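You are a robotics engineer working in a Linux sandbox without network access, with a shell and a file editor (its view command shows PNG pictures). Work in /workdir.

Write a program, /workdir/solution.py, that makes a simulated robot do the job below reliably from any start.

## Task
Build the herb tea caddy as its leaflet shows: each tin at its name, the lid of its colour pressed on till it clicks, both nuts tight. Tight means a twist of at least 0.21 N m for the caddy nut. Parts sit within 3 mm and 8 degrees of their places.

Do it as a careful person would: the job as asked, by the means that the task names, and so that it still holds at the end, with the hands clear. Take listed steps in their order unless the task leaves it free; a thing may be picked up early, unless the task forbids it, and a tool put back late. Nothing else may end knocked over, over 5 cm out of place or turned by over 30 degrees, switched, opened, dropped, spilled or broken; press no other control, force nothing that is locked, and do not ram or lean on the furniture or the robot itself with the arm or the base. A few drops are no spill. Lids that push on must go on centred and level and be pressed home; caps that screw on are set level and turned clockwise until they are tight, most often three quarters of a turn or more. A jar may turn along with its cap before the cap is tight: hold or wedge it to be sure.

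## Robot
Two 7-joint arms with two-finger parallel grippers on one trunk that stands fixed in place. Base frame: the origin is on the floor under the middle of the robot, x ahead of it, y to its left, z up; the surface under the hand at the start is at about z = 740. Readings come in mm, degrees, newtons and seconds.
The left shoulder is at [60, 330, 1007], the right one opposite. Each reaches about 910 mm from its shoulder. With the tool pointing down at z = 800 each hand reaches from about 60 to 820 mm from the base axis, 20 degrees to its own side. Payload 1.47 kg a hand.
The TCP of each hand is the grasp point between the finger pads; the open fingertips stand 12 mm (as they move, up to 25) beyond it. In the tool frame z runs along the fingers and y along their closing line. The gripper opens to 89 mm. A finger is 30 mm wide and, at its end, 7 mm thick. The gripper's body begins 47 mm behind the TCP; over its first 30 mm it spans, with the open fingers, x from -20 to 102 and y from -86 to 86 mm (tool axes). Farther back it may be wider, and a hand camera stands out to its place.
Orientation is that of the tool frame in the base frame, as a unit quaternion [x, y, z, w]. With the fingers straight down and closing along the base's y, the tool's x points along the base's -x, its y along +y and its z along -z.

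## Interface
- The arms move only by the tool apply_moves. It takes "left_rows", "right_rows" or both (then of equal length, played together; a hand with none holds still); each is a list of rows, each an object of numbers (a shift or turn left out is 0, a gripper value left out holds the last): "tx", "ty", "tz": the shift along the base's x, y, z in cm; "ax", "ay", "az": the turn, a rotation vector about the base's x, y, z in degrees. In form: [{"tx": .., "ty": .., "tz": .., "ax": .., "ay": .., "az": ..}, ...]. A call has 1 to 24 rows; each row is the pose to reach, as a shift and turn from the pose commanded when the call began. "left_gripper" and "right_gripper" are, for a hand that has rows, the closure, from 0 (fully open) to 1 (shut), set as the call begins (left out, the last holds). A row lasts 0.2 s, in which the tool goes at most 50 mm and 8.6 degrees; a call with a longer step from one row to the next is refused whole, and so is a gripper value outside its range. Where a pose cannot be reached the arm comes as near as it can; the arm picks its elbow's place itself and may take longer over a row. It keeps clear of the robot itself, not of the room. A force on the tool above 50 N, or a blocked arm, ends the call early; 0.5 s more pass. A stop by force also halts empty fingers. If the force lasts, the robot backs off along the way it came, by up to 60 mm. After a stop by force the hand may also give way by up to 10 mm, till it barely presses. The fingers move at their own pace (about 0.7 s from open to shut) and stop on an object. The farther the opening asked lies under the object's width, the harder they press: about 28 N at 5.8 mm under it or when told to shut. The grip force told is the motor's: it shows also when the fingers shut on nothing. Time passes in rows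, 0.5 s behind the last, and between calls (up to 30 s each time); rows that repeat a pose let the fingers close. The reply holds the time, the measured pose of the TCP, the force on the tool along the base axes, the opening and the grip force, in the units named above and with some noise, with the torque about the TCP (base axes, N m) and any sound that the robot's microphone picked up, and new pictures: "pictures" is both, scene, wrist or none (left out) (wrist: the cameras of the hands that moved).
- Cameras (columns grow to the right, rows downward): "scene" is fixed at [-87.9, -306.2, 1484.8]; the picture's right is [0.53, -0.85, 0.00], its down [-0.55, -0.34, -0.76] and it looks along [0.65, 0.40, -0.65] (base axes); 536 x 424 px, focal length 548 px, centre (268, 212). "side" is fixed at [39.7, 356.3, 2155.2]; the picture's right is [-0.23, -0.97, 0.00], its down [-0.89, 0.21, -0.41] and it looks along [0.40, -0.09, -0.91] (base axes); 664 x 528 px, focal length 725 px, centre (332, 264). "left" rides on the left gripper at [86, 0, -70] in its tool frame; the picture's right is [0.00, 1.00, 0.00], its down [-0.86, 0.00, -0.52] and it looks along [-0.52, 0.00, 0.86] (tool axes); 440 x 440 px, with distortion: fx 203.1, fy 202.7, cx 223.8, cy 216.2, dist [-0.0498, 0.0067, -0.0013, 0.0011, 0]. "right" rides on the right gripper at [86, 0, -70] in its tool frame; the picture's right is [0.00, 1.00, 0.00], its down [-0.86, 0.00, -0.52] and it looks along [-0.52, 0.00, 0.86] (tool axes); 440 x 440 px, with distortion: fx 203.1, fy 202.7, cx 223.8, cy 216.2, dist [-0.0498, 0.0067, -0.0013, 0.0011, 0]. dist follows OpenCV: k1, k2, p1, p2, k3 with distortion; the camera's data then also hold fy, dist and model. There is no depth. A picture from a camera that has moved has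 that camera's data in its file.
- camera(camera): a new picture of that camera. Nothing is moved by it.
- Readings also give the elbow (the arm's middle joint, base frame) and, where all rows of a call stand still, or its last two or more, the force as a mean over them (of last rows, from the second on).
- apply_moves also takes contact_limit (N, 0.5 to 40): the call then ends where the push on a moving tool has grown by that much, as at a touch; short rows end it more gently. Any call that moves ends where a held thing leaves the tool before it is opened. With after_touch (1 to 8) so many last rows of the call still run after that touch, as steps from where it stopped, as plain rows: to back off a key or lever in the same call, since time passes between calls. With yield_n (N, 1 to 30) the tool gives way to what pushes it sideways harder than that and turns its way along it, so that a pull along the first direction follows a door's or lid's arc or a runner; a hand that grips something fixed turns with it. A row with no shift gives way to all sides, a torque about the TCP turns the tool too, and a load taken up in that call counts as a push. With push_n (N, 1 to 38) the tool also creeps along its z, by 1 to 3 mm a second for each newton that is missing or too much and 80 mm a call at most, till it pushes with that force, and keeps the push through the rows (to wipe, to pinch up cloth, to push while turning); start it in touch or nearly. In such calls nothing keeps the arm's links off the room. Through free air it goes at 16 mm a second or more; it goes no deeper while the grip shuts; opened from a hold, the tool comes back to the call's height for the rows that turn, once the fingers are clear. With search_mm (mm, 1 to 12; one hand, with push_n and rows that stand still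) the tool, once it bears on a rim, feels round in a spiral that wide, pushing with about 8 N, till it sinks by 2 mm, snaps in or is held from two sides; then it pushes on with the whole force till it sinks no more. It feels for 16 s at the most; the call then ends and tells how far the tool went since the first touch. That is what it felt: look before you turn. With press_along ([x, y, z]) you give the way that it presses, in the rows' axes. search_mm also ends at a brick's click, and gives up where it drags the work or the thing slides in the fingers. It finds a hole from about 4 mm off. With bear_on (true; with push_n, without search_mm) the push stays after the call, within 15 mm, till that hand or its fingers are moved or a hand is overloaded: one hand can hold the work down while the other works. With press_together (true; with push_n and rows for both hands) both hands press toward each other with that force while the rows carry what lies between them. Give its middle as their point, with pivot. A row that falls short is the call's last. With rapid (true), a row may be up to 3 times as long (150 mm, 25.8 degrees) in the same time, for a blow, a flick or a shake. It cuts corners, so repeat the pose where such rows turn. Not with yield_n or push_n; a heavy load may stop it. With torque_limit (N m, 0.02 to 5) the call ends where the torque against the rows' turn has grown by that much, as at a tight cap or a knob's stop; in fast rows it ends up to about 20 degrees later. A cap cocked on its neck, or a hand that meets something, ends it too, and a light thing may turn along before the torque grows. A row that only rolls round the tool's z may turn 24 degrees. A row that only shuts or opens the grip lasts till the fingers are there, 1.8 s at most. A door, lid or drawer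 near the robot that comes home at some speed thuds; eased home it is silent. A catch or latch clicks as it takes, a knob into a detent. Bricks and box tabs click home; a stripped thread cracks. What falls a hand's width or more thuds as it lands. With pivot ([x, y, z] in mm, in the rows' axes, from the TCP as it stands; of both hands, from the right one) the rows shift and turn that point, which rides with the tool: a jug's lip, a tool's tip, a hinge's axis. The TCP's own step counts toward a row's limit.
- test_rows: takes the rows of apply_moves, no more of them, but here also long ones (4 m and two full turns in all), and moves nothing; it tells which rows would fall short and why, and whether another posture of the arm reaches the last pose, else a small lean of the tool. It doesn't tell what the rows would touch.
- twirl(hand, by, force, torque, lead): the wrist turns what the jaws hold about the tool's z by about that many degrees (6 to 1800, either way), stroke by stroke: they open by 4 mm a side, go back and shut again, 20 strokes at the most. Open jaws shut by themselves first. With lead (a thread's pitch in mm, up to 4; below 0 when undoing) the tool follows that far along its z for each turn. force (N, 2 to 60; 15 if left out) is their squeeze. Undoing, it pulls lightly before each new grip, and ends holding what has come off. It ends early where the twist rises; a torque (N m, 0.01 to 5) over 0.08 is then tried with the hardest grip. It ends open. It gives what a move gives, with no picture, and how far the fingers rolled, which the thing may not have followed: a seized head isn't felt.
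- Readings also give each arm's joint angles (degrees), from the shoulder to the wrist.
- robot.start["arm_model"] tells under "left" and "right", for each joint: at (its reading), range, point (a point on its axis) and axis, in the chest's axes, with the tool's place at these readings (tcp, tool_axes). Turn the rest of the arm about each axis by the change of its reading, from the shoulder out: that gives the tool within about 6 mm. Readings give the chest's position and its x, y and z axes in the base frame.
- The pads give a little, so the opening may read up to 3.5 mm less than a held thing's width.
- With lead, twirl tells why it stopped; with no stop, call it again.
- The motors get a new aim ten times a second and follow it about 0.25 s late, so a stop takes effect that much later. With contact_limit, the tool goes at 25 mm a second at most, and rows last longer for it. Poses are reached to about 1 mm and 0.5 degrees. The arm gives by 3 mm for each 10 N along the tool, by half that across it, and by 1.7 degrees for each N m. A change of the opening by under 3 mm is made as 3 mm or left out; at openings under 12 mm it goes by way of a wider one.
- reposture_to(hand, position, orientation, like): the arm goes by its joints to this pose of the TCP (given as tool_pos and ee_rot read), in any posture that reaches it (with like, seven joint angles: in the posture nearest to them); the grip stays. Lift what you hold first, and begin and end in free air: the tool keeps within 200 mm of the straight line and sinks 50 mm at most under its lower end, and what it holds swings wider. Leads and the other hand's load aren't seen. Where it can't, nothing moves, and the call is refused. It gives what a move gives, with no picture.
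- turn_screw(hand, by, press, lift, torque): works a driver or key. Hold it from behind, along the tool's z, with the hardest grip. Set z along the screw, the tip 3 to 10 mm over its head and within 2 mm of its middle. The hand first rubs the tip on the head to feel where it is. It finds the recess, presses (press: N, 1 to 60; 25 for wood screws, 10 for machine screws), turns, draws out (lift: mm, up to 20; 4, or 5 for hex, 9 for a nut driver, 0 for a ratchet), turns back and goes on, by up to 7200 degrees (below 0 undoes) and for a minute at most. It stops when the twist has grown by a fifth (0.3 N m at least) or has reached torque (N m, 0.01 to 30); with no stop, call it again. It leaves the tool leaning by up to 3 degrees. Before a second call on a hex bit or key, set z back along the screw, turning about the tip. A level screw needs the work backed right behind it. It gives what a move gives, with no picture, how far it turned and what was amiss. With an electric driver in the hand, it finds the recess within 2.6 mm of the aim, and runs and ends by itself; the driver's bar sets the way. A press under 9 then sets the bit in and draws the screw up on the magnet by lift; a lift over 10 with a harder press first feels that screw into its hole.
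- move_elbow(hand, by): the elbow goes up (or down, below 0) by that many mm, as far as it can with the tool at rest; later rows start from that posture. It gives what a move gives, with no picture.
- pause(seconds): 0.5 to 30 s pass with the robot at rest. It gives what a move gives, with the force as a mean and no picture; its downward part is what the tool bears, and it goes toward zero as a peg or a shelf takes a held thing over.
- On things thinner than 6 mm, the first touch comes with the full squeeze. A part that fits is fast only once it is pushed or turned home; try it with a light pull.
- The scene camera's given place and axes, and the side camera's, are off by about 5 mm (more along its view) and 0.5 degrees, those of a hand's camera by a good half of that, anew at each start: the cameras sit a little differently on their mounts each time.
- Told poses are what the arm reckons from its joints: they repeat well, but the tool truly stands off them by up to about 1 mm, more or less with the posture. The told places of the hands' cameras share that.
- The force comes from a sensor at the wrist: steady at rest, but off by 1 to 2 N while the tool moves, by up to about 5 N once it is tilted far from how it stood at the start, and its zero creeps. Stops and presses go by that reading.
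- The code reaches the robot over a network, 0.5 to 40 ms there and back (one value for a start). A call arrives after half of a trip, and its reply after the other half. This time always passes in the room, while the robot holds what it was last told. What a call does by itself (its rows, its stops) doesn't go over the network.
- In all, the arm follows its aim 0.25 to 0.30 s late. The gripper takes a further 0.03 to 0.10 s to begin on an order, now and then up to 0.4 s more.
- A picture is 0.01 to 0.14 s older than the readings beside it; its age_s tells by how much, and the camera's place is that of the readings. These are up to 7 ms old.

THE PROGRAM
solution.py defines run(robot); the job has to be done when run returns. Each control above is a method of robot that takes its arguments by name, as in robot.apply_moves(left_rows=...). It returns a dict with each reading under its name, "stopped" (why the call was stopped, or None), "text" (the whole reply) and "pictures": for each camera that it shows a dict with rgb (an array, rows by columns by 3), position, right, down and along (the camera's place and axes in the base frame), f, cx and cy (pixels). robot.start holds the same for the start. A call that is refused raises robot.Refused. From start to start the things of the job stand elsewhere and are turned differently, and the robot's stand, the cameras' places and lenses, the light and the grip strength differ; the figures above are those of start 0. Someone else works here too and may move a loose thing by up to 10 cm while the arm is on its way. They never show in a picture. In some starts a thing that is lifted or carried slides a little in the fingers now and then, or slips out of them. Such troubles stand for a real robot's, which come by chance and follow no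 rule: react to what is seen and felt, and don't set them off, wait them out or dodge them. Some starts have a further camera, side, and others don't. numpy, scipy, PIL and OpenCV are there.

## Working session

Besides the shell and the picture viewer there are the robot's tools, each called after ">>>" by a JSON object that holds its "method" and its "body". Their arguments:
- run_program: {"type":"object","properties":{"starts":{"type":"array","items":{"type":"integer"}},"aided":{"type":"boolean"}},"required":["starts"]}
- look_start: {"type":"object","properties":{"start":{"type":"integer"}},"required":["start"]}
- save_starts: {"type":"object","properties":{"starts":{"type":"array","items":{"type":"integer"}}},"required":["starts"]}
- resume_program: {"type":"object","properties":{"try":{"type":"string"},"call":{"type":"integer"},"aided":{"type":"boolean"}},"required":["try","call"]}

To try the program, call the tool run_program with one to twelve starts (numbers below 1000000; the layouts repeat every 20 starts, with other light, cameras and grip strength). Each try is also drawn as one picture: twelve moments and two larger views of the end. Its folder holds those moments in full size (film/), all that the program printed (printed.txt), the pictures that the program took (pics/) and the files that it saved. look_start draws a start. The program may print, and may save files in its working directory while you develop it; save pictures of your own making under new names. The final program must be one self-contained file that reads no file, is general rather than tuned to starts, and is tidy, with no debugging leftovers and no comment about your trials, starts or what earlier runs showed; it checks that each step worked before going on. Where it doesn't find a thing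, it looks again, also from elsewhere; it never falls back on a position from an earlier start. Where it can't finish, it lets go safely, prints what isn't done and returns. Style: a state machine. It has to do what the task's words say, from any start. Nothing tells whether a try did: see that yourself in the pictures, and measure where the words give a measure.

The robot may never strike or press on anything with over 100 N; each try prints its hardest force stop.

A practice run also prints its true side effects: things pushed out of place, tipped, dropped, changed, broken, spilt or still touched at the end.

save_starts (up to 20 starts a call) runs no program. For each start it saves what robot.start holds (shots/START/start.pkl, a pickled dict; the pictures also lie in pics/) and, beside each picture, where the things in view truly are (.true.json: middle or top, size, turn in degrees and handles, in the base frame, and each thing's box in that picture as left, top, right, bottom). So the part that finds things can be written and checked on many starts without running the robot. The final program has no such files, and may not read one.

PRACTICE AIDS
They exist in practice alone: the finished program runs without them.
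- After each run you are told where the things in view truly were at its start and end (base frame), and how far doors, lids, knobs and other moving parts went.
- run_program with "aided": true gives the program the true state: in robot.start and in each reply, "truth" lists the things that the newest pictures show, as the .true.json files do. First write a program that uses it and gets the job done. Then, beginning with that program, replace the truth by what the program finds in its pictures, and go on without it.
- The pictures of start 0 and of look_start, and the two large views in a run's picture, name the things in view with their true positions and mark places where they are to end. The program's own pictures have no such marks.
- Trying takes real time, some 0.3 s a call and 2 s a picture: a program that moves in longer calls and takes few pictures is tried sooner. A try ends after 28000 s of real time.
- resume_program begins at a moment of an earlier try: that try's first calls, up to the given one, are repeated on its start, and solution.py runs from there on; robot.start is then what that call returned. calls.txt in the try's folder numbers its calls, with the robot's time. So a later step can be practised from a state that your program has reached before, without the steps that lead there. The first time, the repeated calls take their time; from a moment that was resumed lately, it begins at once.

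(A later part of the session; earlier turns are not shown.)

```bash
cd /workdir && cat src/p4_motion.py && cat dev/shim.py
```

```text
# ---------------------------------------------------------------- arms

class Trouble(Exception):
    """A step did not go as planned."""


class Lost(Trouble):
    """The part does not lie as it was thought to."""


class Link:
    """The robot and its newest readings."""

    def __init__(self, robot):
        self.robot, self.reply = robot, robot.start

    def ask(self, control, **arguments):
        try:
            return getattr(self.robot, control)(**arguments)
        except self.robot.Refused as refusal:
            raise Trouble(f"{control} was refused: {refusal}") from None

    def act(self, control, **arguments):
        self.reply = self.ask(control, **arguments)
        return self.reply


class Arm:
    """An arm with its hand and camera.

    held is the part in its fingers, hold that part's pose and width its width there. aim is the commanded
    pose, from which the rows of a move count, and rest the force that the wrist reads in free air.
    """

    WRIST, WRIST_OFFSET, STRETCH = 247.0, 76.0, 644.0
    ROWS = 22
    GIVE = 0.5

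    def __init__(self, link, name):
        self.link, self.name, self.side = link, name, 1 if name == "left" else -1
        self.shoulder = link.reply["chest position"] + np.array([60.0, 330.0 * self.side, 0.0])
        pictures = link.reply["pictures"]
        if name not in pictures:
            pictures = link.ask("camera", camera=name)["pictures"]
        self.camera = Camera(pictures[name], self.pose)
        self.held = self.hold = self.width = None
        self.fell_short = False
        self.aim, self.rest = self.pose, self.reading("force")

    def reading(self, key):
        return np.array(self.link.reply[f"{self.name}_{key}"], float)

    @property
    def pose(self):
        return Pose(self.reading("tool_pos"), Rotation.from_quat(self.reading("ee_rot")).as_matrix())

    @property
    def gap(self):
        return float(self.reading("finger_gap"))

    @property
    def square(self):
        """Whether the held part lies flat between the fingers."""
        return self.held.shape.round or self.gap < self.width + 2

    @property
    def load(self):
        return self.reading("force") - self.rest

    @property
    def cramped(self):
        """Whether the upper arm leans back, the wrist is bent over or a joint that rolls is far from its middle."""
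        angles = self.reading("joint angles")
        return (self.fell_short or angles[1] < -20 or (angles[5] < 0 and self.pose.z[2] < -0.7)
                or (np.abs(angles[[0, 2, 4]]) > (120, 120, 150)).any())

    def look(self):
        picture = self.link.ask("camera", camera=self.name)["pictures"][self.name]
        return View(self.camera, picture["rgb"], self.pose, self.gap)

    def radial(self, point):
        return unit((point - self.shoulder) * LEVEL)

    def leaning(self, point, lean):
        """The direction that leans so far from straight down, away from the shoulder."""
        return self.radial(point) * math.sin(math.radians(lean)) - UP * math.cos(math.radians(lean))

    def posed(self, point, way, twist):
        """The tool at this point with its fingers that way. The wrist's stop lies at twist 0 and 360."""
        return Pose(point, swing(-UP, way) @ downward(heading(point - self.shoulder) + twist))

    def twist(self, pose):
        return (heading(swing(pose.z, -UP) @ -pose.x) - heading(pose.p - self.shoulder)) % 360

    def slack(self, pose):
        """How much farther the arm could stretch at this pose."""
        wrist = pose.p - self.WRIST * pose.z - self.shoulder
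        return self.STRETCH - norm(wrist - self.WRIST_OFFSET * unit(wrist - pose.z * (wrist @ pose.z)))

    def reaches(self, pose):
        return (self.slack(pose) > 0 and abs(self.twist(pose) - 180) < 150
                and norm((pose.p - self.shoulder) * LEVEL) > 230)

    def drawn_in(self, pose):
        """The pose, brought toward the shoulder as far as it takes to reach it."""
        return pose.shifted(self.radial(pose.p) * min(0.0, 1.2 * self.slack(pose)))

    def path(self, start, goal):
        """The poses of a straight move that does not take the wrist across its stop."""
        first, last = self.twist(start), self.twist(goal)
        if abs(first - 180) > 150:
            wrist = 180 + self.side * self.reading("joint angles")[6]
            first = wrist + wrap(first - wrist)
        turn = rotvec(swing(start.z, goal.z))

        def between(share):
            return self.posed(start.p + (goal.p - start.p) * share, rot(turn * share) @ start.z,
                              first + (last - first) * share)

        shares = np.linspace(0, 1, 17)
        rows = np.cumsum([0] + [1e-6 + max(norm(b.p - a.p) / 40, norm(rotvec(b.R @ a.R.T)) / 7)
                                for a, b in itertools.pairwise(map(between, shares))])
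        steps = np.linspace(0, rows[-1], 1 + math.ceil(rows[-1]))
        return [between(share) for share in np.interp(steps[1:], rows, shares)]

    def rows(self, poses):
        steps = [[*(pose.p - self.aim.p) / 10, *rotvec(pose.R @ self.aim.R.T)] for pose in poses]
        return [dict(zip(("tx", "ty", "tz", "ax", "ay", "az"), map(float, step))) for step in steps]

    def play(self, poses, gap=None, free=False, **options):
        """Move through the poses. Tells whether a limit given in the options ended the move.

        A move that ends in free air shows where the aim truly lies and what the wrist reads unloaded.
        """
        if gap is not None:
            options[f"{self.name}_gripper"] = float(np.clip(1 - gap / FULL_GAP, 0, 1))
        for first in range(0, len(poses), self.ROWS):
            way = [self.aim] + poses[first:first + self.ROWS]
            stopped = self.link.act("apply_moves", **{f"{self.name}_rows": self.rows(way[1:])}, **options)["stopped"]
            self.aim, pose = way[-1], self.pose
            if stopped:
                passed = [a.toward(b, k / 8) for a, b in itertools.pairwise(way) for k in range(9)]
                self.aim = pose if "the measured one" in stopped else min(passed, key=pose.apart)
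            elif free:
                self.aim = self.aim.toward(pose, 0.25 if self.aim.apart(pose) < 2 else 1.0)
                self.rest = self.reading("force")
            elif "push_n" in options:
                self.aim = self.aim.at_height(pose.p[2] - self.GIVE * self.load[2])
            if self.held:
                self.held.pose = pose @ self.hold
                if gap is None and self.gap < self.width - 5:
                    raise Trouble(f"the {self.held.name} left the fingers")
            if stopped and ("asked" in stopped or "search_mm" in options):
                return True
            if stopped:
                raise Trouble(stopped)
        return False

    def move(self, goal, gap=None):
        """Go straight to a goal in free air."""
        for _ in range(3):
            self.play(self.path(self.aim, goal) + [goal], gap, free=True)
            if self.pose.apart(goal) < 2:
                return
        if self.pose.apart(goal) > 6:
            self.fell_short = True
            raise Trouble(f"the {self.name} arm fell short")

    def unfold(self):
        """Go from the parking place to a posture in which all joints have room, if there is a way."""
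        ready = self.posed(self.shoulder + [520, 0, 0], -UP, 180)
        with contextlib.suppress(Trouble):
            self.link.act("move_elbow", hand=self.name, by=300)
            self.link.act("reposture_to", hand=self.name, position=ready.p.tolist(), like=[0, 20, 0, 95, 0, 65, 0],
                          orientation=Rotation.from_matrix(ready.R).as_quat().tolist())
        self.aim, self.fell_short = self.pose, False

    def withdraw(self, way, far):
        """Draw the hand that way into free air, gently at first."""
        self.play([self.aim.shifted(way * min(far, d)) for d in (4, 10, 20, 35, 52, far, far)], free=True)

    def feel(self, goal, limit, step=2.5):
        """Go slowly toward the goal. Tells whether a touch ended the move."""
        count = math.ceil(self.aim.apart(goal) / step + 0.01)
        return self.play([self.aim.toward(goal, (k + 1) / count) for k in range(count)], contact_limit=limit)

    def bear_down(self, poses, push, **options):
        """Go through the poses at whatever height keeps up the push."""
        self.play([pose.at_height(self.aim.p[2]) for pose in poses], push_n=push, press_along=[0, 0, -1], **options)

    def grip(self, gap):
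        """Set the opening and wait till the fingers stand still."""
        self.play([self.aim] * 2, gap)
        for _ in range(2):
            if abs(self.gap - gap) < 3.5 or self.reading("finger_force") > 12:
                return
            self.play([self.aim] * 3, gap)

    def wrench(self, torque):
        """Turn what lies between the fingers a little. Tells whether it has withstood the torque."""
        text = self.link.act("twirl", hand=self.name, by=20, force=40, torque=torque)["text"]
        self.aim = self.pose
        return "rose to the torque" in text


# ================= development shim =================
import pickle, time, traceback
np.set_printoptions(suppress=True, precision=1, linewidth=200)
DEV = dict(calls=0, pics=0, log=[], job=None, t0=time.process_time())
def ps(P, tool=False):
    return '[%.1f %.1f %.1f|%.1f/%.1f]' % (*P.p, heading(P.x), 180 - angle(P.z, UP) if tool else angle(P.z, UP))
_ask = Link.ask
def ask(self, control, **a):
    DEV['calls'] += 1
    r = _ask(self, control, **a)
    if control == 'camera':
        DEV['pics'] += 1; DEV['truth'] = r.get('truth')
        if DEV['pics'] == 1: print('TRUTH', str(DEV['truth'])[:300], list(r))
        return r
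    if 'left_tool_pos' in r:
        n = a.get('hand') or ('left' if 'left_rows' in a else 'right')
        extra = [l for l in r['text'].split('\n') if not l.startswith(('clock', 'left_', 'right_', 'chest', 'left j', 'right j'))]
        extra = '|'.join(extra).replace("the force on the tool changed by as much as was asked; the commanded pose now lies on the row's line, as far along as the tool got", 'TOUCH')
        P = Pose(r[n + '_tool_pos'], Rotation.from_quat(r[n + '_ee_rot']).as_matrix())
        J = np.array(r[n + '_joint angles']); DEV['J'] = np.maximum(DEV.get('J', 0), np.abs(J))
        if np.abs(J[[0, 2, 4, 6]]).max() > 160 or control == 'reposture_to': extra += ' J%s' % J.round()
        opts = {k: (round(v, 2) if isinstance(v, float) else v) for k, v in a.items() if not k.endswith('_rows') and k != 'press_along'}
        print('      #%d %s n%d %s -> %s F%s T%.2f g%.1f/%.0f %s' % (DEV['calls'], n[0], len(a.get(n + '_rows', ())), opts or '', ps(P, True), r[n + '_force'], r[n + '_wrist_torque'][2], r[n + '_finger_gap'], r[n + '_finger_force'], extra[:260]))
    return r
Link.ask = ask
_look = Arm.look
def look(self):
    v = _look(self); v.index = DEV['pics']; v.gap = self.gap; v.truth = DEV['truth']
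    DEV['log'].append(dict(kind='view', index=v.index, call=DEV['calls'], arm=self.name, tool=(v.tool.p, v.tool.R), gap=self.gap, truth=DEV['truth'], held=self.held and (self.held.name, self.hold.p, self.hold.R), state=DEV.get('states', [0])[-1], rgb=cv2.imencode('.png', v.rgb)[1]))
    return v
Arm.look = look
def snap(tag):
    j = DEV['job']; sc = j.scene
    T = [(t.name, t.pose.p, t.pose.R) for t in (sc.box, sc.leaflet, *sc.parts, *sc.mats) if t.pose]
    cams = {a.name: dict(mount=(a.camera.mount.p, a.camera.mount.R), focal=a.camera.focal, centre=a.camera.centre, dist=a.camera.dist, balance=a.camera.balance) for a in (j.left, j.right)}
    DEV['log'].append(dict(kind='snap', tag=tag, pics=DEV['pics'], call=DEV['calls'], things=T, cams=cams, part=j.part.name))
_refit = Scene.refit
def refit(self, thing, views, slack, starts=(), axes=np.eye(3), enough=SURE, least=FOUND):
    before = thing.pose
    DEV['log'].append(dict(kind='refit', name=thing.name, before=(before.p, before.R), views=[v.index for v in views], slack=slack, axes=axes))
    ok = _refit(self, thing, views, slack, starts, axes, enough, least)
    e, c = evidence(thing, views[-1:], self.others(thing))
    print('    refit %s v%d(%d) %s e%.2f c%.2f d%s r%s -> %s' % (thing.name, views[-1].index, len(views), 'ok' if ok else 'FAIL', e, c, (thing.pose.p - before.p) @ axes, rotvec(thing.pose.R @ before.R.T) @ axes, ps(thing.pose)))
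    snap('refit ' + thing.name)
    return oracle(thing, before, ok, views[-1], self.others(thing))
NAMES = {'herb caddy box': 'box', 'chamomile tin': 'yellow tin', 'mint tin': 'green tin', 'horchata tin': 'pink tin', 'aniseed tin': 'blue tin', 'guayusa tin': 'purple tin', 'verbena tin': 'orange tin', 'caddy handle': 'handle'}
def mid(t): return t.pose.p - t.pose.z * t.shape.height / 2
def entries(t):
    if isinstance(t, dict):
        return [t] if 'centre' in t else [e for v in t.values() for e in entries(v)]
    return [e for v in t for e in entries(v)] if isinstance(t, (list, tuple)) else []
def oracle(thing, before, ok, view, others):
    n = thing.name.replace('first ', '').replace('second ', '')
    E = [e for e in entries(DEV.get('truth')) if NAMES.get(e['name'], e['name'].replace('tin lid', 'lid')) == n]
    if not E: return ok
    q = min(E, key=lambda e: norm(e['centre'] - mid(thing))); c = np.array(q['centre'], float)
    if n == 'box':
        DEV['bias'] = (thing.pose.p - c - UP * 15) if ok and norm(thing.pose.p - c - UP * 15) < 4 else DEV.get('bias', 0)
        print('        true box d%s yaw%.1f' % (thing.pose.p - c - UP * 15, wrap(heading(thing.pose.x) - q['yaw'], 180))); return ok
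    d = mid(thing) - c; dt = thing.tilt - q['tilt']
    dy = 0 if thing.shape.round else wrap(heading(thing.pose.x) - q['yaw'], 180)
    bad = not ok or norm(d * LEVEL) > 3.2 or abs(d[2]) > 3 or abs(dt) > 4
    print('        true %s d%s tilt%.0f(%d) yaw%.1f %s' % (n, d, dt, q['tilt'], dy, 'MISS' if bad else ''))
    if OVER or not (ORACLE and bad) or q['tilt'] > 40 or norm(mid(thing.at(before)) - c) > 15: return ok
    DEV.setdefault('miss', []).append('%s/%s' % (n, DEV['states'][-1][0]))
    flat = swing(before.z, UP) @ before.R; flat = flat if thing.shape.round else spin(-wrap(heading(flat[:, 0]) - q['yaw'], 180)) @ flat
    held = DEV['job'].arm.held is thing
    axes = [view.tool.y * s for s in SIGNS] if held else [spin(a)[:, 0] for a in range(0, 360, 15)]
    P = [Pose(c + R[:, 2] * thing.shape.height / 2, R) for R in (rot(a * q['tilt']) @ flat for a in axes)]
    thing.pose = max(P, key=lambda p: merit(thing.at(p), [view], others))
    return True
_grip = Arm.grip
def grip(self, gap):
    state = DEV.get('states', [[0]])[-1][0]
    if EXTRA == 1 and state in ('release', 'set_down') and gap > 0: self.look()
    _grip(self, gap)
    if EXTRA == 1 and state == 'pick' and gap == 0: self.look()
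Arm.grip = grip
Scene.refit = refit
_find = Scene.find
def find(self, thing, views, *a):
    t = time.process_time(); ok = _find(self, thing, views, *a)
    print('    find %s %s' % (thing.name, 'e%.2f c%.2f ' % evidence(thing, views, self.others(thing)) + ps(thing.pose) if ok else 'NONE'), '%.0fs' % (time.process_time() - t))
    return ok
Scene.find = find
_near = Scene.find_near
def find_near(self, part, views, centre):
    DEV['log'].append(dict(kind='near', name=part.name, views=[v.index for v in views], centre=centre, seats=[p.name for p in self.parts if p.seat])); snap('near')
    ok = False if OVER and ORACLE and 'nut' not in part.name and part.name != 'orange lid' else _near(self, part, views, centre)
    n = part.name.replace('first ', '').replace('second ', '')
    E = [e for v in views for e in entries(v.truth) if NAMES.get(e['name'], e['name'].replace('tin lid', 'lid')) == n
         and not any(norm(o.middle - e['centre']) < 5 for o in self.parts if o.pose and o is not part and o.shape.radius == part.shape.radius)]
    if not E: return ok or _near(self, part, views, centre)
    q = min(E, key=lambda e: norm(e['centre'] - centre)); c = np.array(q['centre'], float)
    bad = not ok or norm(mid(part) - c) > 5 or abs(part.tilt - q['tilt']) > 10
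    print('        NEAR true %s at box %s tilt %d yaw %d %s' % (n, self.box.pose.into(c), q['tilt'], q['yaw'], 'NEARMISS' if bad else 'found'))
    if not (bad and OVER): return ok
    DEV.setdefault('miss', []).append(n + '/near')
    others = self.others(part); R = [rot(spin(a)[:, 0] * q['tilt']) for a in range(0, 360, 15)]
    if not part.shape.round:
        R = [spin(q['yaw'] - heading((r @ spin(b))[:, 0]) + h) @ r @ spin(b) for r in R[:1] for b in range(0, 360, 15) for h in (0, 90)]
    T = [part.at(Pose(c + r[:, 2] * part.shape.height / 2, r)) for r in R]
    for t in T: fit([t], views, others, (1, 1, 1, 5, 5, 5), COARSE)
    t = max(T, key=lambda t: merit(t, views, others)); part.pose, part.views = t.pose, list(views)
    print('        oracle', ps(t.pose), 'e%.2f c%.2f' % evidence(t, views, others))
    return True
Scene.find_near = find_near
_flip = Scene.try_flipped
def try_flipped(self, part, views):
    trial, others, before = part.at(part.flipped), self.others(part), part.pose
    fit([trial], views, others, RESTING, COARSE)
    a, b = evidence(part, views, others), evidence(trial, views, others); _flip(self, part, views)
    print('    flip? %s as is e%.2f c%.2f flipped e%.2f c%.2f %s' % (part.name, *a, *b, 'FLIPPED' if part.pose is not before else ''))
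Scene.try_flipped = try_flipped
_plan = Planner.plan
def plan(self, part):
    t = time.process_time(); p = None
    if EXTRA == 2 and part.tilt > 45 and part.handling is TIN and not DEV['job'].visits[part, 'pick']: p = self.relay(part, end_grips(part))
    p = p or _plan(self, part)
    if not p: print('    plan %s NONE' % part.name); return p
    tool = part.pose @ p.grip
    print('    plan %s %s tool %s tw%.0f slack%.0f pitch%.0f gap%.0f spot %s %.1fs' % (part.name, p.arm.name, ps(tool, True), p.arm.twist(tool), p.arm.slack(tool), angle(p.grip.z, -UP), p.gap, p.spot and ps(p.spot), time.process_time() - t))
    return p
Planner.plan = plan
class Stop(BaseException): pass
def wrap_state(name):
    f = getattr(Job, name)
    def g(self):
        print('  %s: %s  (call %d, pic %d, clock %.0f, cpu %.0f)' % (name.upper(), self.part.name, DEV['calls'], DEV['pics'], self.link.reply['clock'], time.process_time() - DEV['t0']))
        DEV.setdefault('states', []).append((name, self.part.name))
        if name == 'choose' and STOP_AFTER and (STOP_AFTER == 'survey' or any(p.done and p.name == STOP_AFTER for p in self.scene.parts)): raise Stop
        try:
            return f(self)
        except (ArithmeticError, AttributeError, TypeError, ValueError, LookupError) as e:
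            print(traceback.format_exc()); DEV.setdefault('troubles', []).append(traceback.format_exc()[-200:]); raise Trouble('BUG')
        except Trouble as e:
            print('  !!TROUBLE', e); DEV.setdefault('troubles', []).append('%s/%s: %s' % (self.part.name, name, str(e)[:70])); raise
        finally:
            snap(name)
    g.__name__ = name
    setattr(Job, name, g)
if DROP:
    _carry = Job.carry
    def carry(self):
        part, arm = self.part, self.arm
        rng = DEV.setdefault('rng', np.random.default_rng(int(abs(self.scene.box.pose.p[1]) * 10 + self.scene.box.pose.p[0] * 1000)))
        if hasattr(part, 'dropped') or not any(w in part.name for w in DROP.split(',')): return _carry(self)
        if OVER:
            box = self.scene.box.pose
            if arm.hold.z[2] > -0.5 or self.plan.spot or arm is not self.left or part is not self.scene.next_part: return _carry(self)
            self.turn = self.planner.setting(arm, part, arm.hold, self.scene.target(part))[1]
            if self.turn is None: return _carry(self)
            part.dropped = True
            if rng.uniform() > OVER: return _carry(self)
            way = [arm.aim] + self.scene.route(arm, self.goal().shifted(UP * part.handling.hover), arm.gap)
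            fine = [(k, a.toward(b, f)) for k, (a, b) in enumerate(itertools.pairwise(way)) for f in (0.33, 0.66, 1)]
            fine = [(k, p) for k, p in fine if (np.abs(box.into(p.p)[:2]) < (125, 85)).all()] or fine[-1:]
            k, p = fine[rng.integers(len(fine))]
            if k: arm.play(way[1:k + 1], free=True)
            p = p.turned(rot(spin(rng.uniform(0, 360))[:, 0] * rng.uniform(0, 12))).shifted(UP * (8 if part.shape.round else 14) + rng.uniform(-10, 10, 3) * LEVEL)
            try: arm.move(arm.aim.shifted(UP * 10)); arm.move(arm.drawn_in(p))
            except Trouble: pass
            print('   DROPPING', part.name, ps(box.inverse() @ part.pose)); DEV.setdefault('troubles', []).append('DROP')
            arm.held = None; arm.grip(min(FULL_GAP, arm.gap + 14)); arm.grip(0); arm.held = part
            raise Trouble('dropped')
        part.dropped = True
        goal = self.plan.spot or self.scene.target(part)
        p = arm.aim.p + (goal.p - arm.aim.p) * LEVEL * max(0, rng.uniform(-0.6, 0.5)) + UP * 28
        p[0] = max(p[0], 540)
        way = arm.leaning(p, 0) + spin(rng.uniform(0, 360))[:, 0] * math.tan(math.radians(rng.uniform(15, 50))) + 0.2 * arm.radial(p)
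        try: arm.move(arm.drawn_in(arm.posed(p, unit(way), arm.twist(arm.aim))))
        except Trouble: pass
        print('   DROPPING', part.name, ps(part.pose)); DEV.setdefault('troubles', []).append('DROP')
        arm.held = None; arm.grip(FULL_GAP); arm.held = part
        raise Trouble('dropped')
    Job.carry = carry
if ORACLE or DROP:
    MOST_TROUBLES = 4 if OVER else 5
    _finish = Job.finish
    def finish(self):
        if self.part.done: return _finish(self)
        DEV.setdefault('skipped', []).append(self.part.name)
        for p in self.scene.parts:
            if p is self.part or p.tin is self.part: p.done, p.seat = True, None
        self.inspected = True
        return self.choose
    Job.finish = finish
for _n in STATES: wrap_state(_n)
_init = Job.__init__
def init(self, robot):
    _init(self, robot); DEV['job'] = self
    if ONLY:
        self.inspected = 'lid' not in ONLY
        for p in self.scene.parts: p.done = not any(w in p.name for w in ONLY.split(','))
Job.__init__ = init
_run = run
def run(robot):
    try:
        _run(robot)
    except Stop:
        pass
    except Exception:
        print(traceback.format_exc()); DEV.setdefault('troubles', []).append(traceback.format_exc()[-400:])
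    pickle.dump(DEV['log'], open('log.pkl', 'wb'))
    j = DEV['job']
    for a in (j.left, j.right):
        print('mount', a.name, a.camera.mount.p)
    print(' ' * 2600)
    print('J', DEV.get('J'), 'rss %d MB' % (__import__('resource').getrusage(0).ru_maxrss / 1024))
    print('SUMMARY calls %d pics %d clock %.0f cpu %.0f searches %d; skipped %s; miss %s; not done %s; troubles %s' % (DEV['calls'], DEV['pics'], j.link.reply['clock'], time.process_time() - DEV['t0'], sum(s[0] == 'search' for s in DEV['states']), DEV.get('skipped'), DEV.get('miss'), [p.name for p in j.scene.parts if not p.done][:3], DEV.get('troubles')))
```

```bash
cd /workdir && sed -n 1,300p src/p5_plan.py
```

```text
# ---------------------------------------------------------------- the parts and the scene

AREA = ((330, -560), (1000, 860))
BACK_AREA = ((680, -330), (1100, 680))
MARGIN = 15.0
APPROACH = 70.0
STROKE = 27.0
MEETING = np.array([560.0, 0.0, 880.0])


@dataclass(frozen=True)
class Handling:
    """How a kind of part is taken and put in. Lengths are in mm, angles in degrees, forces in N."""

    depth: float                    # of the fingertips below its top
    release: float                  # the opening beyond its width when it is let go
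    hover: float                    # above its place, for the last look
    touch: float                    # the push that counts as a touch
    wiggle: tuple                   # shift, turn and push with which it feels its way in
    held: tuple = HELD_FAST         # how far its pose in the fingers may be off
    short: float = 2.8              # how far above its place the hand may stop
    sink: float = 0                 # how far it still has to go down once it has been put in
    spins: tuple = (0, 180)         # the turns in which it fits its place
    leans: tuple = (0, -8, 8)       # of the fingers about their closing line
    rolls: tuple = (0,)             # of the fingers about its length
    offsets: tuple = (0,)           # of the fingers along its length


ANY_SPIN = tuple(range(0, 360, 15))
LONG_DIVIDER = Handling(18, 12, 60, 3, (2.2, 0.6, 2), short=16, rolls=(0, -5, 5), offsets=(0, -57, 57))
CROSS_DIVIDER = Handling(12, 12, 48, 3, (2.2, 0.8, 2), sink=12.5, rolls=(0, -5, 5))
TIN = Handling(19, 5.5, 70, 3, (4.0, 0, 2), HELD_LOOSELY, short=10, spins=ANY_SPIN)
LID = Handling(11, 5, 34, 2.5, (2.5, 0, 1.5), HELD_LOOSELY, spins=ANY_SPIN)
HANDLE = Handling(18, 16, 44, 3, (2.2, 0.5, 2), short=10, rolls=(0, -7, 7, -14, 14, -21, 21), offsets=(0, -15, 15))
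NUT = Handling(10.4, 7, 26, 2.5, (3.0, 0, 6), HELD_LEVEL, short=3.5, sink=6, leans=(0,))
LID_SET, LID_HOME = 7.3, 6.2


class Part(Thing):
    """place is where it belongs and seat where it has been put, both in the box's frame.

    shunned has the poses at which taking it or setting it down has failed. A part that had to be
    searched for after a trouble is disturbed: it may have fallen over.
    """

    def __init__(self, name, shape, handling, place, tin=None):
        super().__init__(name, shape)
        self.handling, self.place, self.tin = handling, place, tin
        self.seat = None
        self.done = self.disturbed = False
        self.troubles = 0
        self.shunned = []


def leaflet_parts():
    """The parts in the order of the leaflet."""
    parts = [Part("long divider", divider_shape(89.5, (-30, 30)), LONG_DIVIDER, Pose((0, 0, -0.5)))]
    parts += [Part(f"{which} cross divider", divider_shape(59.5, ()), CROSS_DIVIDER, Pose((x, 0, -0.5), spin(90)))
              for which, x in (("first", 30), ("second", -30))]
    tins = {colour: Part(f"{colour} tin", tin_shape(colour), TIN, Pose((*cell, 60 - BOX_DEPTH)))
            for colour, cell in CELLS.items()}
    parts += tins.values()
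    parts += [Part(f"{colour} lid", lid_shape(colour), LID, tin.place.shifted(UP * LID_SET), tin)
              for colour, tin in tins.items()]
    parts.append(Part("handle", handle_shape(), HANDLE, Pose((0, 0, FOOT_TOP + 76))))
    parts += [Part(f"{which} nut", nut_shape(), NUT, Pose((x, 0, FOOT_TOP + 14)))
              for which, x in (("first", STUD_X), ("second", -STUD_X))]
    return parts


def around(point, reach):
    """The piece of the table's area round the point."""
    centre = np.clip(point[:2], *AREA)
    return np.clip([centre - reach, centre + reach], *AREA)


class Scene:
    """What is known of the things on the table. hands has the other hand while a part is handed over."""

    def __init__(self):
        self.box = Thing("box", box_shape())
        self.leaflet = Thing("leaflet", leaflet_shape())
        self.mats = [Thing("mat", mat_shape(160, 139)), Thing("mat", mat_shape(158, 128))]
        self.table = Thing("table", Shape([block(2000, 2000, (-400, 0))]), Pose(UP * TABLE))
        self.outline, self.stands, self.hands = None, [], []
        self.parts = leaflet_parts()

    @property
    def next_part(self):
        return next((part for part in self.parts if not part.done), None)

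    def of_kind(self, *kinds):
        return [part for part in self.parts if any(part.handling is kind for kind in kinds)]

    def others(self, thing=None):
        """The things that may hide this one."""
        return [t for t in (self.box, self.leaflet, *self.parts, *self.hands) if t.pose and t is not thing]

    def loose(self, part):
        """The other parts that stand about."""
        return [other for other in self.parts if other.pose and not other.seat and other is not part]

    def obstacles(self, thing=None):
        return self.others(thing) + [t for t in (self.table, *self.mats, *self.stands) if t.pose]

    def floor(self, points):
        """The height of the table or mat under each point, and how far off the next mat's edge is."""
        heights, margins = np.full(points.shape[:-1], TABLE), np.full(points.shape[:-1], math.inf)
        for mat in (mat for mat in self.mats if mat.pose):
            outside = (np.abs(mat.pose.into(points)[..., :2]) - mat.shape.solids[0].half[:2]).max(-1)
            heights[outside < -3] += mat.shape.height
            margins = np.minimum(margins, np.abs(outside))
        return heights, margins

    def settle(self, part):
        """A part that is seen about on the table or a mat rests on it."""
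        skin = part.surface()[0]
        above = (skin[:, 2] - self.floor(skin)[0]).min()
        if -12 < above < 5:
            part.pose = part.pose.shifted(-UP * above)

    def find(self, thing, views, area=AREA, fallen=False, least=FOUND):
        """Search the views for the thing; for a fallen one also in and on the box. Tells whether it is there."""
        others = self.others(thing) + [mat for mat in self.mats if thing in self.mats and mat.pose]
        search = Search(thing, views, others, area, self.outline, fallen)
        floors, found, enough = [(search, 6 if thing.shape.width else 0)], [], SURE
        if fallen:
            on_box = Search(thing, views, others, around(self.box.pose.p, 160), self.outline, True, True)
            seats, enough = [self.box.pose @ part.place for part in self.of_kind(thing.handling)], 1.5 * SURE
            found = [on_box.tried(seats, SEATED, SHADE)] + [on_box.tried(poses_caught(thing.at(seat)), LOOSE)
                                                            for seat in seats]
            floors += [(search, 23), (on_box, 50), (on_box, 28), (on_box, 74), (on_box, 13), (search, 72)]
        for where, height in floors:
            if all(score < enough for score, _ in found):
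                found.append(where.best(TABLE + height, enough))
        if fallen:
            found = [search.bettered(one, poses_scattered, LOOSE) for one in sorted(found, key=first_item)[-4:]]
        best = max(found, key=first_item)
        if best[0] > least:
            thing.pose, thing.views = best[1], list(views)
        return best[0] > least

    def find_near(self, part, views, centre):
        """Search for the part round the centre, and then for those that it may have knocked out of place."""
        area = around(centre, 230)
        moved = {other: other.pose for other in self.loose(part)
                 if norm((other.middle - centre) * LEVEL) < 130 and merit(other, views, self.others(other)) < LIKELY}
        for other in moved:
            other.pose = None
        found = self.find(part, views, area, part.disturbed, LIKELY)
        for other, pose in moved.items():
            other.disturbed |= self.find(other, views, around(pose.p, 120), True, SURE)
            other.pose = other.pose or pose
        return found

    def try_flipped(self, part, views):
        """Take the part as lying the other way round if that fits the views clearly better."""
        trial, others = part.at(part.flipped), self.others(part)
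        if part.handling in (LID, NUT) and abs(part.tilt - 90) > 45:
            better = shows_underside(part, views[-1], others) != (part.tilt > 90)
        elif part.shape.slots:
            better = slots_filled(trial, views) < slots_filled(part, views) - 0.1
        else:
            fit([trial], views, others, RESTING, COARSE)
            shade = SHADE * (part.tilt < 30)
            better = merit(trial, views, others, shade) > 1.15 * merit(part, views, others, shade)
        if better:
            part.pose = trial.pose

    def refit(self, thing, views, slack, starts=(), axes=np.eye(3), enough=SURE, least=FOUND):
        """Fit the thing anew, from other starts too till the merit is enough. Tells whether the last view shows it.

        A fit that strays far counts only if it is clearly better than the pose that was known.
        """
        others, best = self.others(thing), (0.0, thing.pose)

        def rated(pose):
            return merit(thing.at(pose), views[-1:], others, SHADE), pose

        for start in (thing.pose, *starts):
            trial = thing.at(start)
            fit([trial], views, others, slack, COARSE, axes)
            best = max(best, rated(trial.pose), key=first_item)
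            if best[0] > enough:
                break
        if norm(best[1].p - thing.pose.p) > 3 and rated(thing.pose)[0] > 0.9 * best[0]:
            best = rated(thing.pose)
        if best[0] > least:
            thing.pose = best[1]
        return best[0] > least

    def stand_box(self):
        """The box stands level on the table."""
        self.box.pose = Pose(self.box.pose.p, spin(heading(self.box.pose.x))).at_height(TABLE + BOX_HEIGHT)
        return self.box.pose

    def track_box(self, views):
        """Follow the box, with all that sits in it. Tells whether it is about where it was."""
        pose = self.stand_box()
        starts = [pose.shifted(spin(a)[:, 0] * 6) for a in range(0, 360, 90)]
        starts += [pose.turned(spin(3 * s)) for s in SIGNS]
        seen = self.refit(self.box, views, SLIDING, starts)
        self.carry_along()
        return seen

    def carry_along(self):
        for part in self.parts:
            if part.seat:
                part.pose = self.box.pose @ part.seat

    def target(self, part):
        """Where the hand has to put the part. A lid goes onto its tin as that stands."""
        if part.tin:
            return self.box.pose @ Pose(part.tin.seat.p).at_height(part.place.p[2])
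        return self.box.pose @ part.place.shifted(UP * part.handling.sink)

    def placing(self, part, hold, target):
        """The tool's pose with the part on the target, or a little over it if the fingertips come down first."""
        tool = target @ hold.inverse()
        short = self.floor(target.p[None])[0][0] + 1 - hand(tool, part.shape.width).bottom
        return tool.shifted(UP * np.clip(short, 0, 7))

    def rooms(self, movers, obstacles, most):
        return np.array([min(mover.clearance(thing, most) for mover in movers) for thing in obstacles])

    def crowding(self, movers, part):
        """A cost that grows as the movers come near things other than the part."""
        rooms = self.rooms(movers, self.obstacles(part), 8.0)
        if rooms.min() < -1:
            return math.inf
        return float(((8 - rooms) ** 2).sum() / 4 + 40 * np.maximum(0, 1.5 - rooms).sum())

    def route(self, arm, goal, gap):
        """The poses of the lowest way to the goal that keeps the hand and its load clear."""
        start, obstacles = arm.aim, self.obstacles(arm.held)

        def movers(tool):
            return [hand(tool, gap)] + ([arm.held.at(tool @ arm.hold)] if arm.held else [])

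        def room(tool):
            return self.rooms(movers(tool), obstacles, MARGIN).min()

        def raised(tool, level):
            return arm.drawn_in(tool.shifted(UP * max(0, level - min(m.bottom for m in movers(tool)))))

        ends = [(tool, room(tool)) for tool in (start, goal)]
        for height in (105, 150, 210, 290):
            stops = [start, raised(start, TABLE + height), raised(goal, TABLE + height), goal]
            poses = [pose for a, b in itertools.pairwise(stops) if a.apart(b) > 1 for pose in arm.path(a, b) + [b]]
            halves = [Pose((a.p + b.p) / 2, b.R) for a, b in itertools.pairwise(poses) if norm(a.p - b.p) > 20]
            if all(room(tool) > min(MARGIN, *(at + 0.15 * tool.apart(end) for end, at in ends)) - 1.5
                   for tool in poses + halves):
                return poses
        raise Trouble("there is no clear way")


# ---------------------------------------------------------------- planning grips and moves

class Grip(Pose):
    """The tool's pose in a part's frame, and the width that the fingers find there."""

    def __init__(self, pose, width):
        super().__init__(pose.p, pose.R)
        self.width = width


@dataclass
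class Plan:
    """How to move a part. With a spot it is only brought there, to be taken anew."""

    arm: Arm
    grip: Grip
    gap: float      # the opening on the way to the part
    cost: float
    spot: Pose = None


def centred(part, hold, square=True):
    """The part's pose in the tool's frame once the fingers have shut on it, square or corner to corner."""
    if square and abs(hold.z[1]) < 0.6:
        z = unit(hold.z * [1, 0, 1])
        y = np.array([0, 1 if part.shape.round or hold.y[1] > 0 else -1, 0])
        hold = Pose(hold.p, np.array([cross(y, z), y, z]).T)
    return hold.shifted(-hold.out(part.shape.solids[0].pose.p) * [0, 1, 0])


def grip_at(width, depth, beyond, lean, offset=0.0, roll=0.0):
    """The grip with the fingertips so far beyond a point at that depth."""
    axes = rot((roll, 0, 0)) @ rot((0, lean, 0)) @ downward(0)
    return Grip(Pose(np.array([offset, 0, -depth]) + axes[:, 2] * (beyond - tip_length(width)), axes), width)


def top_grip(part, lean, offset=0.0, roll=0.0):
    beyond = 6 - 15 * abs(math.tan(math.radians(lean)))
    return grip_at(part.shape.width, part.handling.depth - 6, beyond, lean, offset, roll)


def standing_grips(part):
```

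```bash
cd /workdir && sed -n 300,560p src/p5_plan.py
```

```text
def standing_grips(part):
    """Grips with which the part can be stood on the table, with their costs."""
    width = part.shape.width
    if part.handling is TIN:
        return [(lean ** 2 / 100 + extra, grip_at(width, depth, 8, lean))
                for lean in range(-56, 57, 8) for depth, extra in ((28, 0), (15, 8))]
    grips = [(lean ** 2 / 30, top_grip(part, lean)) for lean in range(-16, 17, 8)]
    return grips + [(20, grip_at(width, 2, 1.2, s * 45)) for s in SIGNS if part.shape.round and part.tilt > 30]


def end_grips(part):
    """Grips by the two ends of a lying tin, with their costs."""
    length = part.shape.height
    return [(0, grip_at(length, length / 2, 8, 0, roll=s * 90)) for s in SIGNS if part.handling is TIN]


def by_ends(part, hold):
    return part.handling is TIN and abs(hold.z[1]) > 0.6


def low_grips(part):
    """Grips that leave the part's top free for the other hand, with their costs."""
    shape, leans = part.shape, (0, -8, 8)
    if not shape.round:
        length, thickness, depth = shape.solids[0].half
        slope = math.radians(part.tilt - 90)
        beyond = thickness * math.cos(slope) + depth * abs(math.sin(slope)) - 1.5
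        return [(3 * abs(lean) + abs(abs(offset) - 50) / 3,
                 grip_at(2 * depth, depth, beyond - abs(lean) / 4, lean, offset, s * part.tilt))
                for lean in leans for s in SIGNS for offset in np.linspace(12 - length, length - 12, 15)]
    width, beyond = (16, 4) if part.handling is NUT else (shape.width, part.handling.depth)
    grips = [(abs(lean), grip_at(width, shape.height, beyond - abs(lean) / 4, 180 + lean)) for lean in leans]
    if part.handling is TIN:
        grips += [(abs(lean), grip_at(width, 46, 10 - max(0, lean - 8) / 8, s * (90 + lean)))
                  for s in SIGNS for lean in range(-8, 49, 8)]
    if part.handling is LID:
        grips += [(40 - 2 * inward, grip_at(shape.height, shape.height / 2, inward - width / 2, 0, roll=s * 90))
                  for s in SIGNS for inward in (7, 12)]
    return grips


def all_round(part, grip):
    return [Grip(Pose(R=spin(yaw)) @ grip, grip.width) for yaw in (ANY_SPIN if part.shape.round else (0, 180))]


def strain(arm, tool):
    """A cost that grows toward the ends of the arm's reach and of the wrist's twist."""
    if not all(arm.reaches(tool.shifted(way * APPROACH)) for way in (0, UP, -tool.z)):
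        return math.inf
    return (abs(arm.twist(tool) - 180) / 75) ** 3 + max(0, 12 - arm.slack(tool)) / 2


class Planner:
    def __init__(self, scene, worker, helper):
        self.scene, self.worker, self.helper = scene, worker, helper

    def plan(self, part):
        """Put the part in directly, stand it elsewhere first, hand it to the other arm or lay it down nearer."""
        if self.worker.held or self.helper.held:
            taker = self.helper if self.worker.held else self.worker
            return self.best_grip(part, [(cost, taker, grip) for cost, grip in self.taking_grips(part)])
        return (self.direct(part) or self.relay(part, standing_grips(part)) or self.hand_over(part)
                or self.relay(part, end_grips(part)))

    def blocker(self, part, plan):
        """A loose part that can be taken, and that leaves the fingers too little room at the next part."""
        if part is not self.scene.next_part or self.worker.held or self.helper.held:
            return None
        needs, least = (hand(part.pose @ plan.grip, plan.gap), 2.5) if plan else (part, 30.0)
        loose = self.scene.loose(part)
        rooms = self.scene.rooms([needs], loose, least)
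        return next((loose[k] for k in np.argsort(rooms) if rooms[k] < least and self.plan(loose[k])), None)

    @staticmethod
    def slant(part, grip):
        """A cost that grows as the fingers point away from straight down."""
        return angle(part.pose.R @ grip.z, -UP) ** 2 / 100

    @staticmethod
    def taking_grips(part):
        return [(abs(offset), grip) for offset in ((0,) if part.shape.round else range(-48, 49, 12))
                for grip in all_round(part, top_grip(part, 0, offset))]

    def best_grip(self, part, choices):
        """The cheapest of these (cost, arm, grip) that finds room at the part."""
        rated = []
        for cost, arm, grip in choices:
            tool = part.pose @ grip
            cost += strain(arm, tool) + 25 * sum(tool.apart(tried) < 25 for tried in part.shunned)
            rated += [(cost + extra, arm, grip, grip.width + more) for more, extra in ((20, 0), (12, 6), (7, 16))]
        best, least = None, math.inf
        for cost, arm, grip, gap in sorted(rated, key=first_item):
            if cost >= least:
                break
            tool = part.pose @ grip
            hands = [hand(tool, grip.width)] + [hand(tool.shifted(-tool.z * back), gap) for back in (0, 30)]
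            cost += self.scene.crowding(hands, part)
            if cost < least:
                best, least = Plan(arm, grip, gap, cost), cost
        return best

    def meeting(self, giver, part):
        """The pose in which the giver's hand best holds out the part for the other to take it by its top."""
        taker, own = self.helper if giver is self.worker else self.worker, giver.hold.inverse()
        rated = []
        for cost, grip in self.taking_grips(part):
            room = hand(grip, grip.width + 12).clearance(hand(own, giver.width), 8.0)
            facing = swing(own.z - grip.z, [0, -giver.side, 0])
            for turn, rise in itertools.product(range(0, 360, 15), (0, 40, 80, 120)) if room > -1 else ():
                pose = Pose(MEETING + UP * rise, rot((0, turn, 0)) @ facing)
                giving, taking = pose @ own, pose @ grip
                upward = (giving.z + taking.z) @ [-0.5, 0, 1] - (giving.x + taking.x)[2] / 4
                effort = strain(giver, giving) + strain(taker, taking) + 10 * upward + rise / 10
                rated.append((cost - room + effort, pose, grip))
        for cost, pose, grip in sorted(rated, key=first_item):
            movers = [part.at(pose), hand(pose @ own, FULL_GAP), hand(pose @ grip, FULL_GAP)]
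            if cost < math.inf and self.scene.rooms(movers, self.scene.obstacles(part), 40.0).min() > 30:
                return pose @ own
        raise Trouble("it cannot be handed over")

    def setting(self, arm, part, hold, target):
        """The cheapest way to set the held part on the target: its cost and the turn of the part."""
        upright, best = self.scene.placing(part, hold, target), (math.inf, None)
        drop = (upright @ hold).p[2] - target.p[2]
        gap = FULL_GAP if by_ends(part, hold) else part.shape.width + part.handling.release
        for turn in part.handling.spins:
            tool = upright.turned(spin(turn), part.at(target).middle)
            swings = [tool.turned(spin(s * STROKE)) for s in SIGNS] if part.handling is NUT else []
            cost = 20 * drop + max(strain(arm, pose) for pose in [tool, *swings])
            cost += norm(tool.z * LEVEL) * angle(tool.z * LEVEL, arm.radial(tool.p)) / 10
            if cost < best[0]:
                cost += self.scene.crowding([hand(tool, gap)], part)
                best = min(best, (cost, turn), key=first_item)
        return best

    def direct(self, part):
        """A grip with which the working arm can put the part into the box."""
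        way, choices = part.handling, []
        if part.tilt > 30 or part is not self.scene.next_part:
            return None
        for lean, offset in itertools.product(way.leans, way.offsets):
            hold = top_grip(part, lean, offset).inverse()
            cost = self.setting(self.worker, part, hold, self.scene.target(part))[0]
            cost += abs(lean) + abs(offset)
            choices += [(cost + 1.5 * abs(roll), self.worker, grip) for roll in way.rolls
                        for grip in all_round(part, top_grip(part, lean, offset, roll))]
        return self.best_grip(part, choices)

    def hand_over(self, part):
        """A grip with which an arm can hold the part out to the other one."""
        return self.best_grip(part, [
            (cost + extra + self.slant(part, turned), arm, turned) for cost, grip in low_grips(part)
            for turned in all_round(part, grip) for arm, extra in ((self.helper, 0), (self.worker, 40))
            if self.slant(part, turned) < 25])

    def relay(self, part, grips):
        """One of the grips, and a spot where either arm sets the part down for the working arm to take it."""
        plans = [self.best_grip(part, [(cost + self.slant(part, turned), arm, turned)
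                                       for turned in all_round(part, grip) if self.slant(part, turned) < 40])
                 for cost, grip in grips for arm in (self.worker, self.helper)]
        best, least = None, math.inf
        for plan in sorted(filter(None, plans), key=lambda plan: plan.cost)[:10]:
            if plan.cost + 5 < least:
                cost, plan.spot = self.spot(plan.arm, part, centred(part, plan.grip.inverse()))
                if plan.cost + cost < least:
                    best, least = plan, plan.cost + cost
        return best

    def free_ground(self, part):
        """Places and turns between the mats' outer edges, and the room round the part if it stands level there."""
        scene, cell = self.scene, 10
        length, radius = part.shape.skin.max(0)[:2]
        bounds = np.vstack([t.surface()[1] for t in (scene.box, *scene.mats) if t.pose])
        low, high = bounds.min(0)[:2] + radius, bounds.max(0)[:2] - radius
        places = np.stack(np.meshgrid(*map(np.arange, low, high, (cell, cell)), [0.0]), -1)[:, :, 0]
        places[..., 2], margins = scene.floor(places)
        rooms = [t.distance(places + UP * z) for t in scene.others(part) + scene.stands for z in (8, 40)]
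        rooms = (np.min(rooms, axis=0) - radius) * (margins > radius + 10)
        found, reach = [], round((length - radius) / cell)
        for yaw in range(0, 180, 30) if reach else (0,):
            spine, end = np.zeros([2 * reach + 1] * 2, np.uint8), np.round(spin(yaw)[:2, 0] * reach).astype(int)
            cv2.line(spine, (reach - end).tolist(), (reach + end).tolist(), 1)
            along = cv2.erode(rooms, spine, borderValue=0)
            found.append(np.dstack([places, np.full(rooms.shape, yaw), along]).reshape(-1, 5))
        found = np.vstack(found)
        return found[:, :3], found[:, 3], found[:, 4]

    def spot(self, arm, part, hold):
        """The cost and the pose of the best spot for this arm to set the part on."""
        lie, axes = Pose(UP * part.shape.height), downward(0) @ hold.R
        if by_ends(part, hold):
            lie = Pose((UP * part.shape.width + axes[:, 2] * part.shape.height) / 2, axes)
        places, yaws, rooms = self.free_ground(part)
        far, near = (np.linalg.norm((places - a.shoulder) * LEVEL, axis=1) for a in (self.worker, arm))
        costs = np.maximum(0, far - 650) + np.maximum(0, near - 650) / 4 + 1.5 * np.maximum(0, 45 - rooms)
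        costs += np.maximum(0, places[:, 0].min() + 80 - places[:, 0]) / 4
        costs += sum(50 * (np.linalg.norm((places - tried.p) * LEVEL, axis=1) < 60) for tried in part.shunned)
        costs[(rooms < 8) | (far > 700)] = math.inf
        best = (math.inf, None)
        for _ in range(12):
            k = np.argmin(costs + 0.02 * np.linalg.norm(places - part.pose.p, axis=1))
            if costs[k] + 3 >= best[0]:
                break
            pose = Pose(places[k], spin(yaws[k])) @ lie
            cost, turn = self.setting(arm, part, hold, pose)
            if costs[k] + cost < best[0]:
                best = (costs[k] + cost, pose.turned(spin(turn), part.at(pose).middle))
            costs[np.linalg.norm(places - places[k], axis=1) < 30] = math.inf
        return best

    def roomier_shifts(self, part):
        """The shifts along the table that bring the part into more room, the best first."""
        scene, skin = self.scene, part.surface()[0]
        things, rated = scene.others(part) + scene.stands, []
        least = scene.rooms([part], things, 3.0) - 2
        for a, far in itertools.product(range(0, 360, 15), (25, 45, 70, 100)):
            shift = spin(a)[:, 0] * far
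            way = [part.at(part.pose.shifted(shift * share)) for share in np.linspace(1, 0, far // 10, False)]
            inward = cv2.pointPolygonTest(np.float32(scene.outline), way[0].middle[:2].tolist(), True)
            if inward > 25 and (scene.rooms(way, things, 3.0) > least).all():
                room = np.min([thing.distance(skin + shift) for thing in things], axis=0).clip(max=45)
                floor, outward = scene.floor(skin + shift)[0], norm((way[0].middle - self.worker.shoulder) * LEVEL)
                cost = far / 10 + max(0, 70 - inward) / 3 + max(0, outward - 650) / 5 + 2 * floor.std()
                rated.append((cost + max(0, floor.max() - part.bottom) / 2 - room.mean() - room.min() / 2, shift))
        return [shift for _, shift in sorted(rated, key=first_item)]

    def drag(self, part):
        """An arm, its pose with the shut fingertips on top of the part, and the shift by which it drags the part."""
        skin, things = part.surface()[0], self.scene.others(part) + self.scene.stands
        twists = sorted(range(60, 301, 20), key=lambda twist: abs(twist - 180))
        for shift, ahead, lean, arm in itertools.product(self.roomier_shifts(part), (0, 10), (0, 15, 30),
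                                                         (self.worker, self.helper)):
            point = part.middle + unit(shift) * ahead
            point[2] = skin[np.linalg.norm((skin - point) * LEVEL, axis=1) < 14, 2].max(initial=0)
            axis = arm.leaning(point, lean)
            for tool in (arm.posed(point - axis * tip_length(0), axis, twist) for twist in twists):
                stops = [tool.shifted(shift * share) for share in (0, 0.5, 1)]
                if (max(strain(arm, stop) for stop in stops) < math.inf
                        and all(norm(stops[-1].p - tried.p) > 25 for tried in part.shunned)
                        and self.scene.rooms([hand(stop, 0) for stop in stops], things, 3.0).min() > 2):
                    return arm, tool, shift
        return None

    def box_in_reach(self, box):
        points = box.out([(s * STUD_X, 0, 45) for s in SIGNS] + [(*cell, 45) for cell in CELLS.values()])
        return all(self.worker.slack(Pose(p + UP * APPROACH, downward(0))) > 3 for p in points)

    def box_shift(self):
        """The least move of the box that brings all its places within the working arm's reach."""
        scene = self.scene
        box, inward = scene.box.pose, -self.worker.radial(scene.box.pose.p)
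        loose = [t for t in scene.obstacles(scene.box) if t is not scene.table and not getattr(t, "seat", None)]
        least = min(4.0, scene.rooms([scene.box], loose, 4.0).min()) - 0.5
        moves = itertools.product(range(10, 150, 5), range(-60, 61, 20), (0, -8, 8, -16, 16))
        for far, side, turn in sorted(moves, key=lambda m: m[0] + abs(m[1]) / 20 + abs(m[2])):
            shift = spin(side) @ inward
            way = [box.turned(spin(turn * s)).shifted(shift * far * s) for s in (0.25, 0.5, 0.75, 1)]
            if (self.box_in_reach(way[-1].shifted(-inward * 5))
                    and scene.rooms([scene.box.at(pose) for pose in way], loose, 4.0).min() > least):
                return way[-1]
        raise Trouble("the box is out of reach and has no room to be moved")
```

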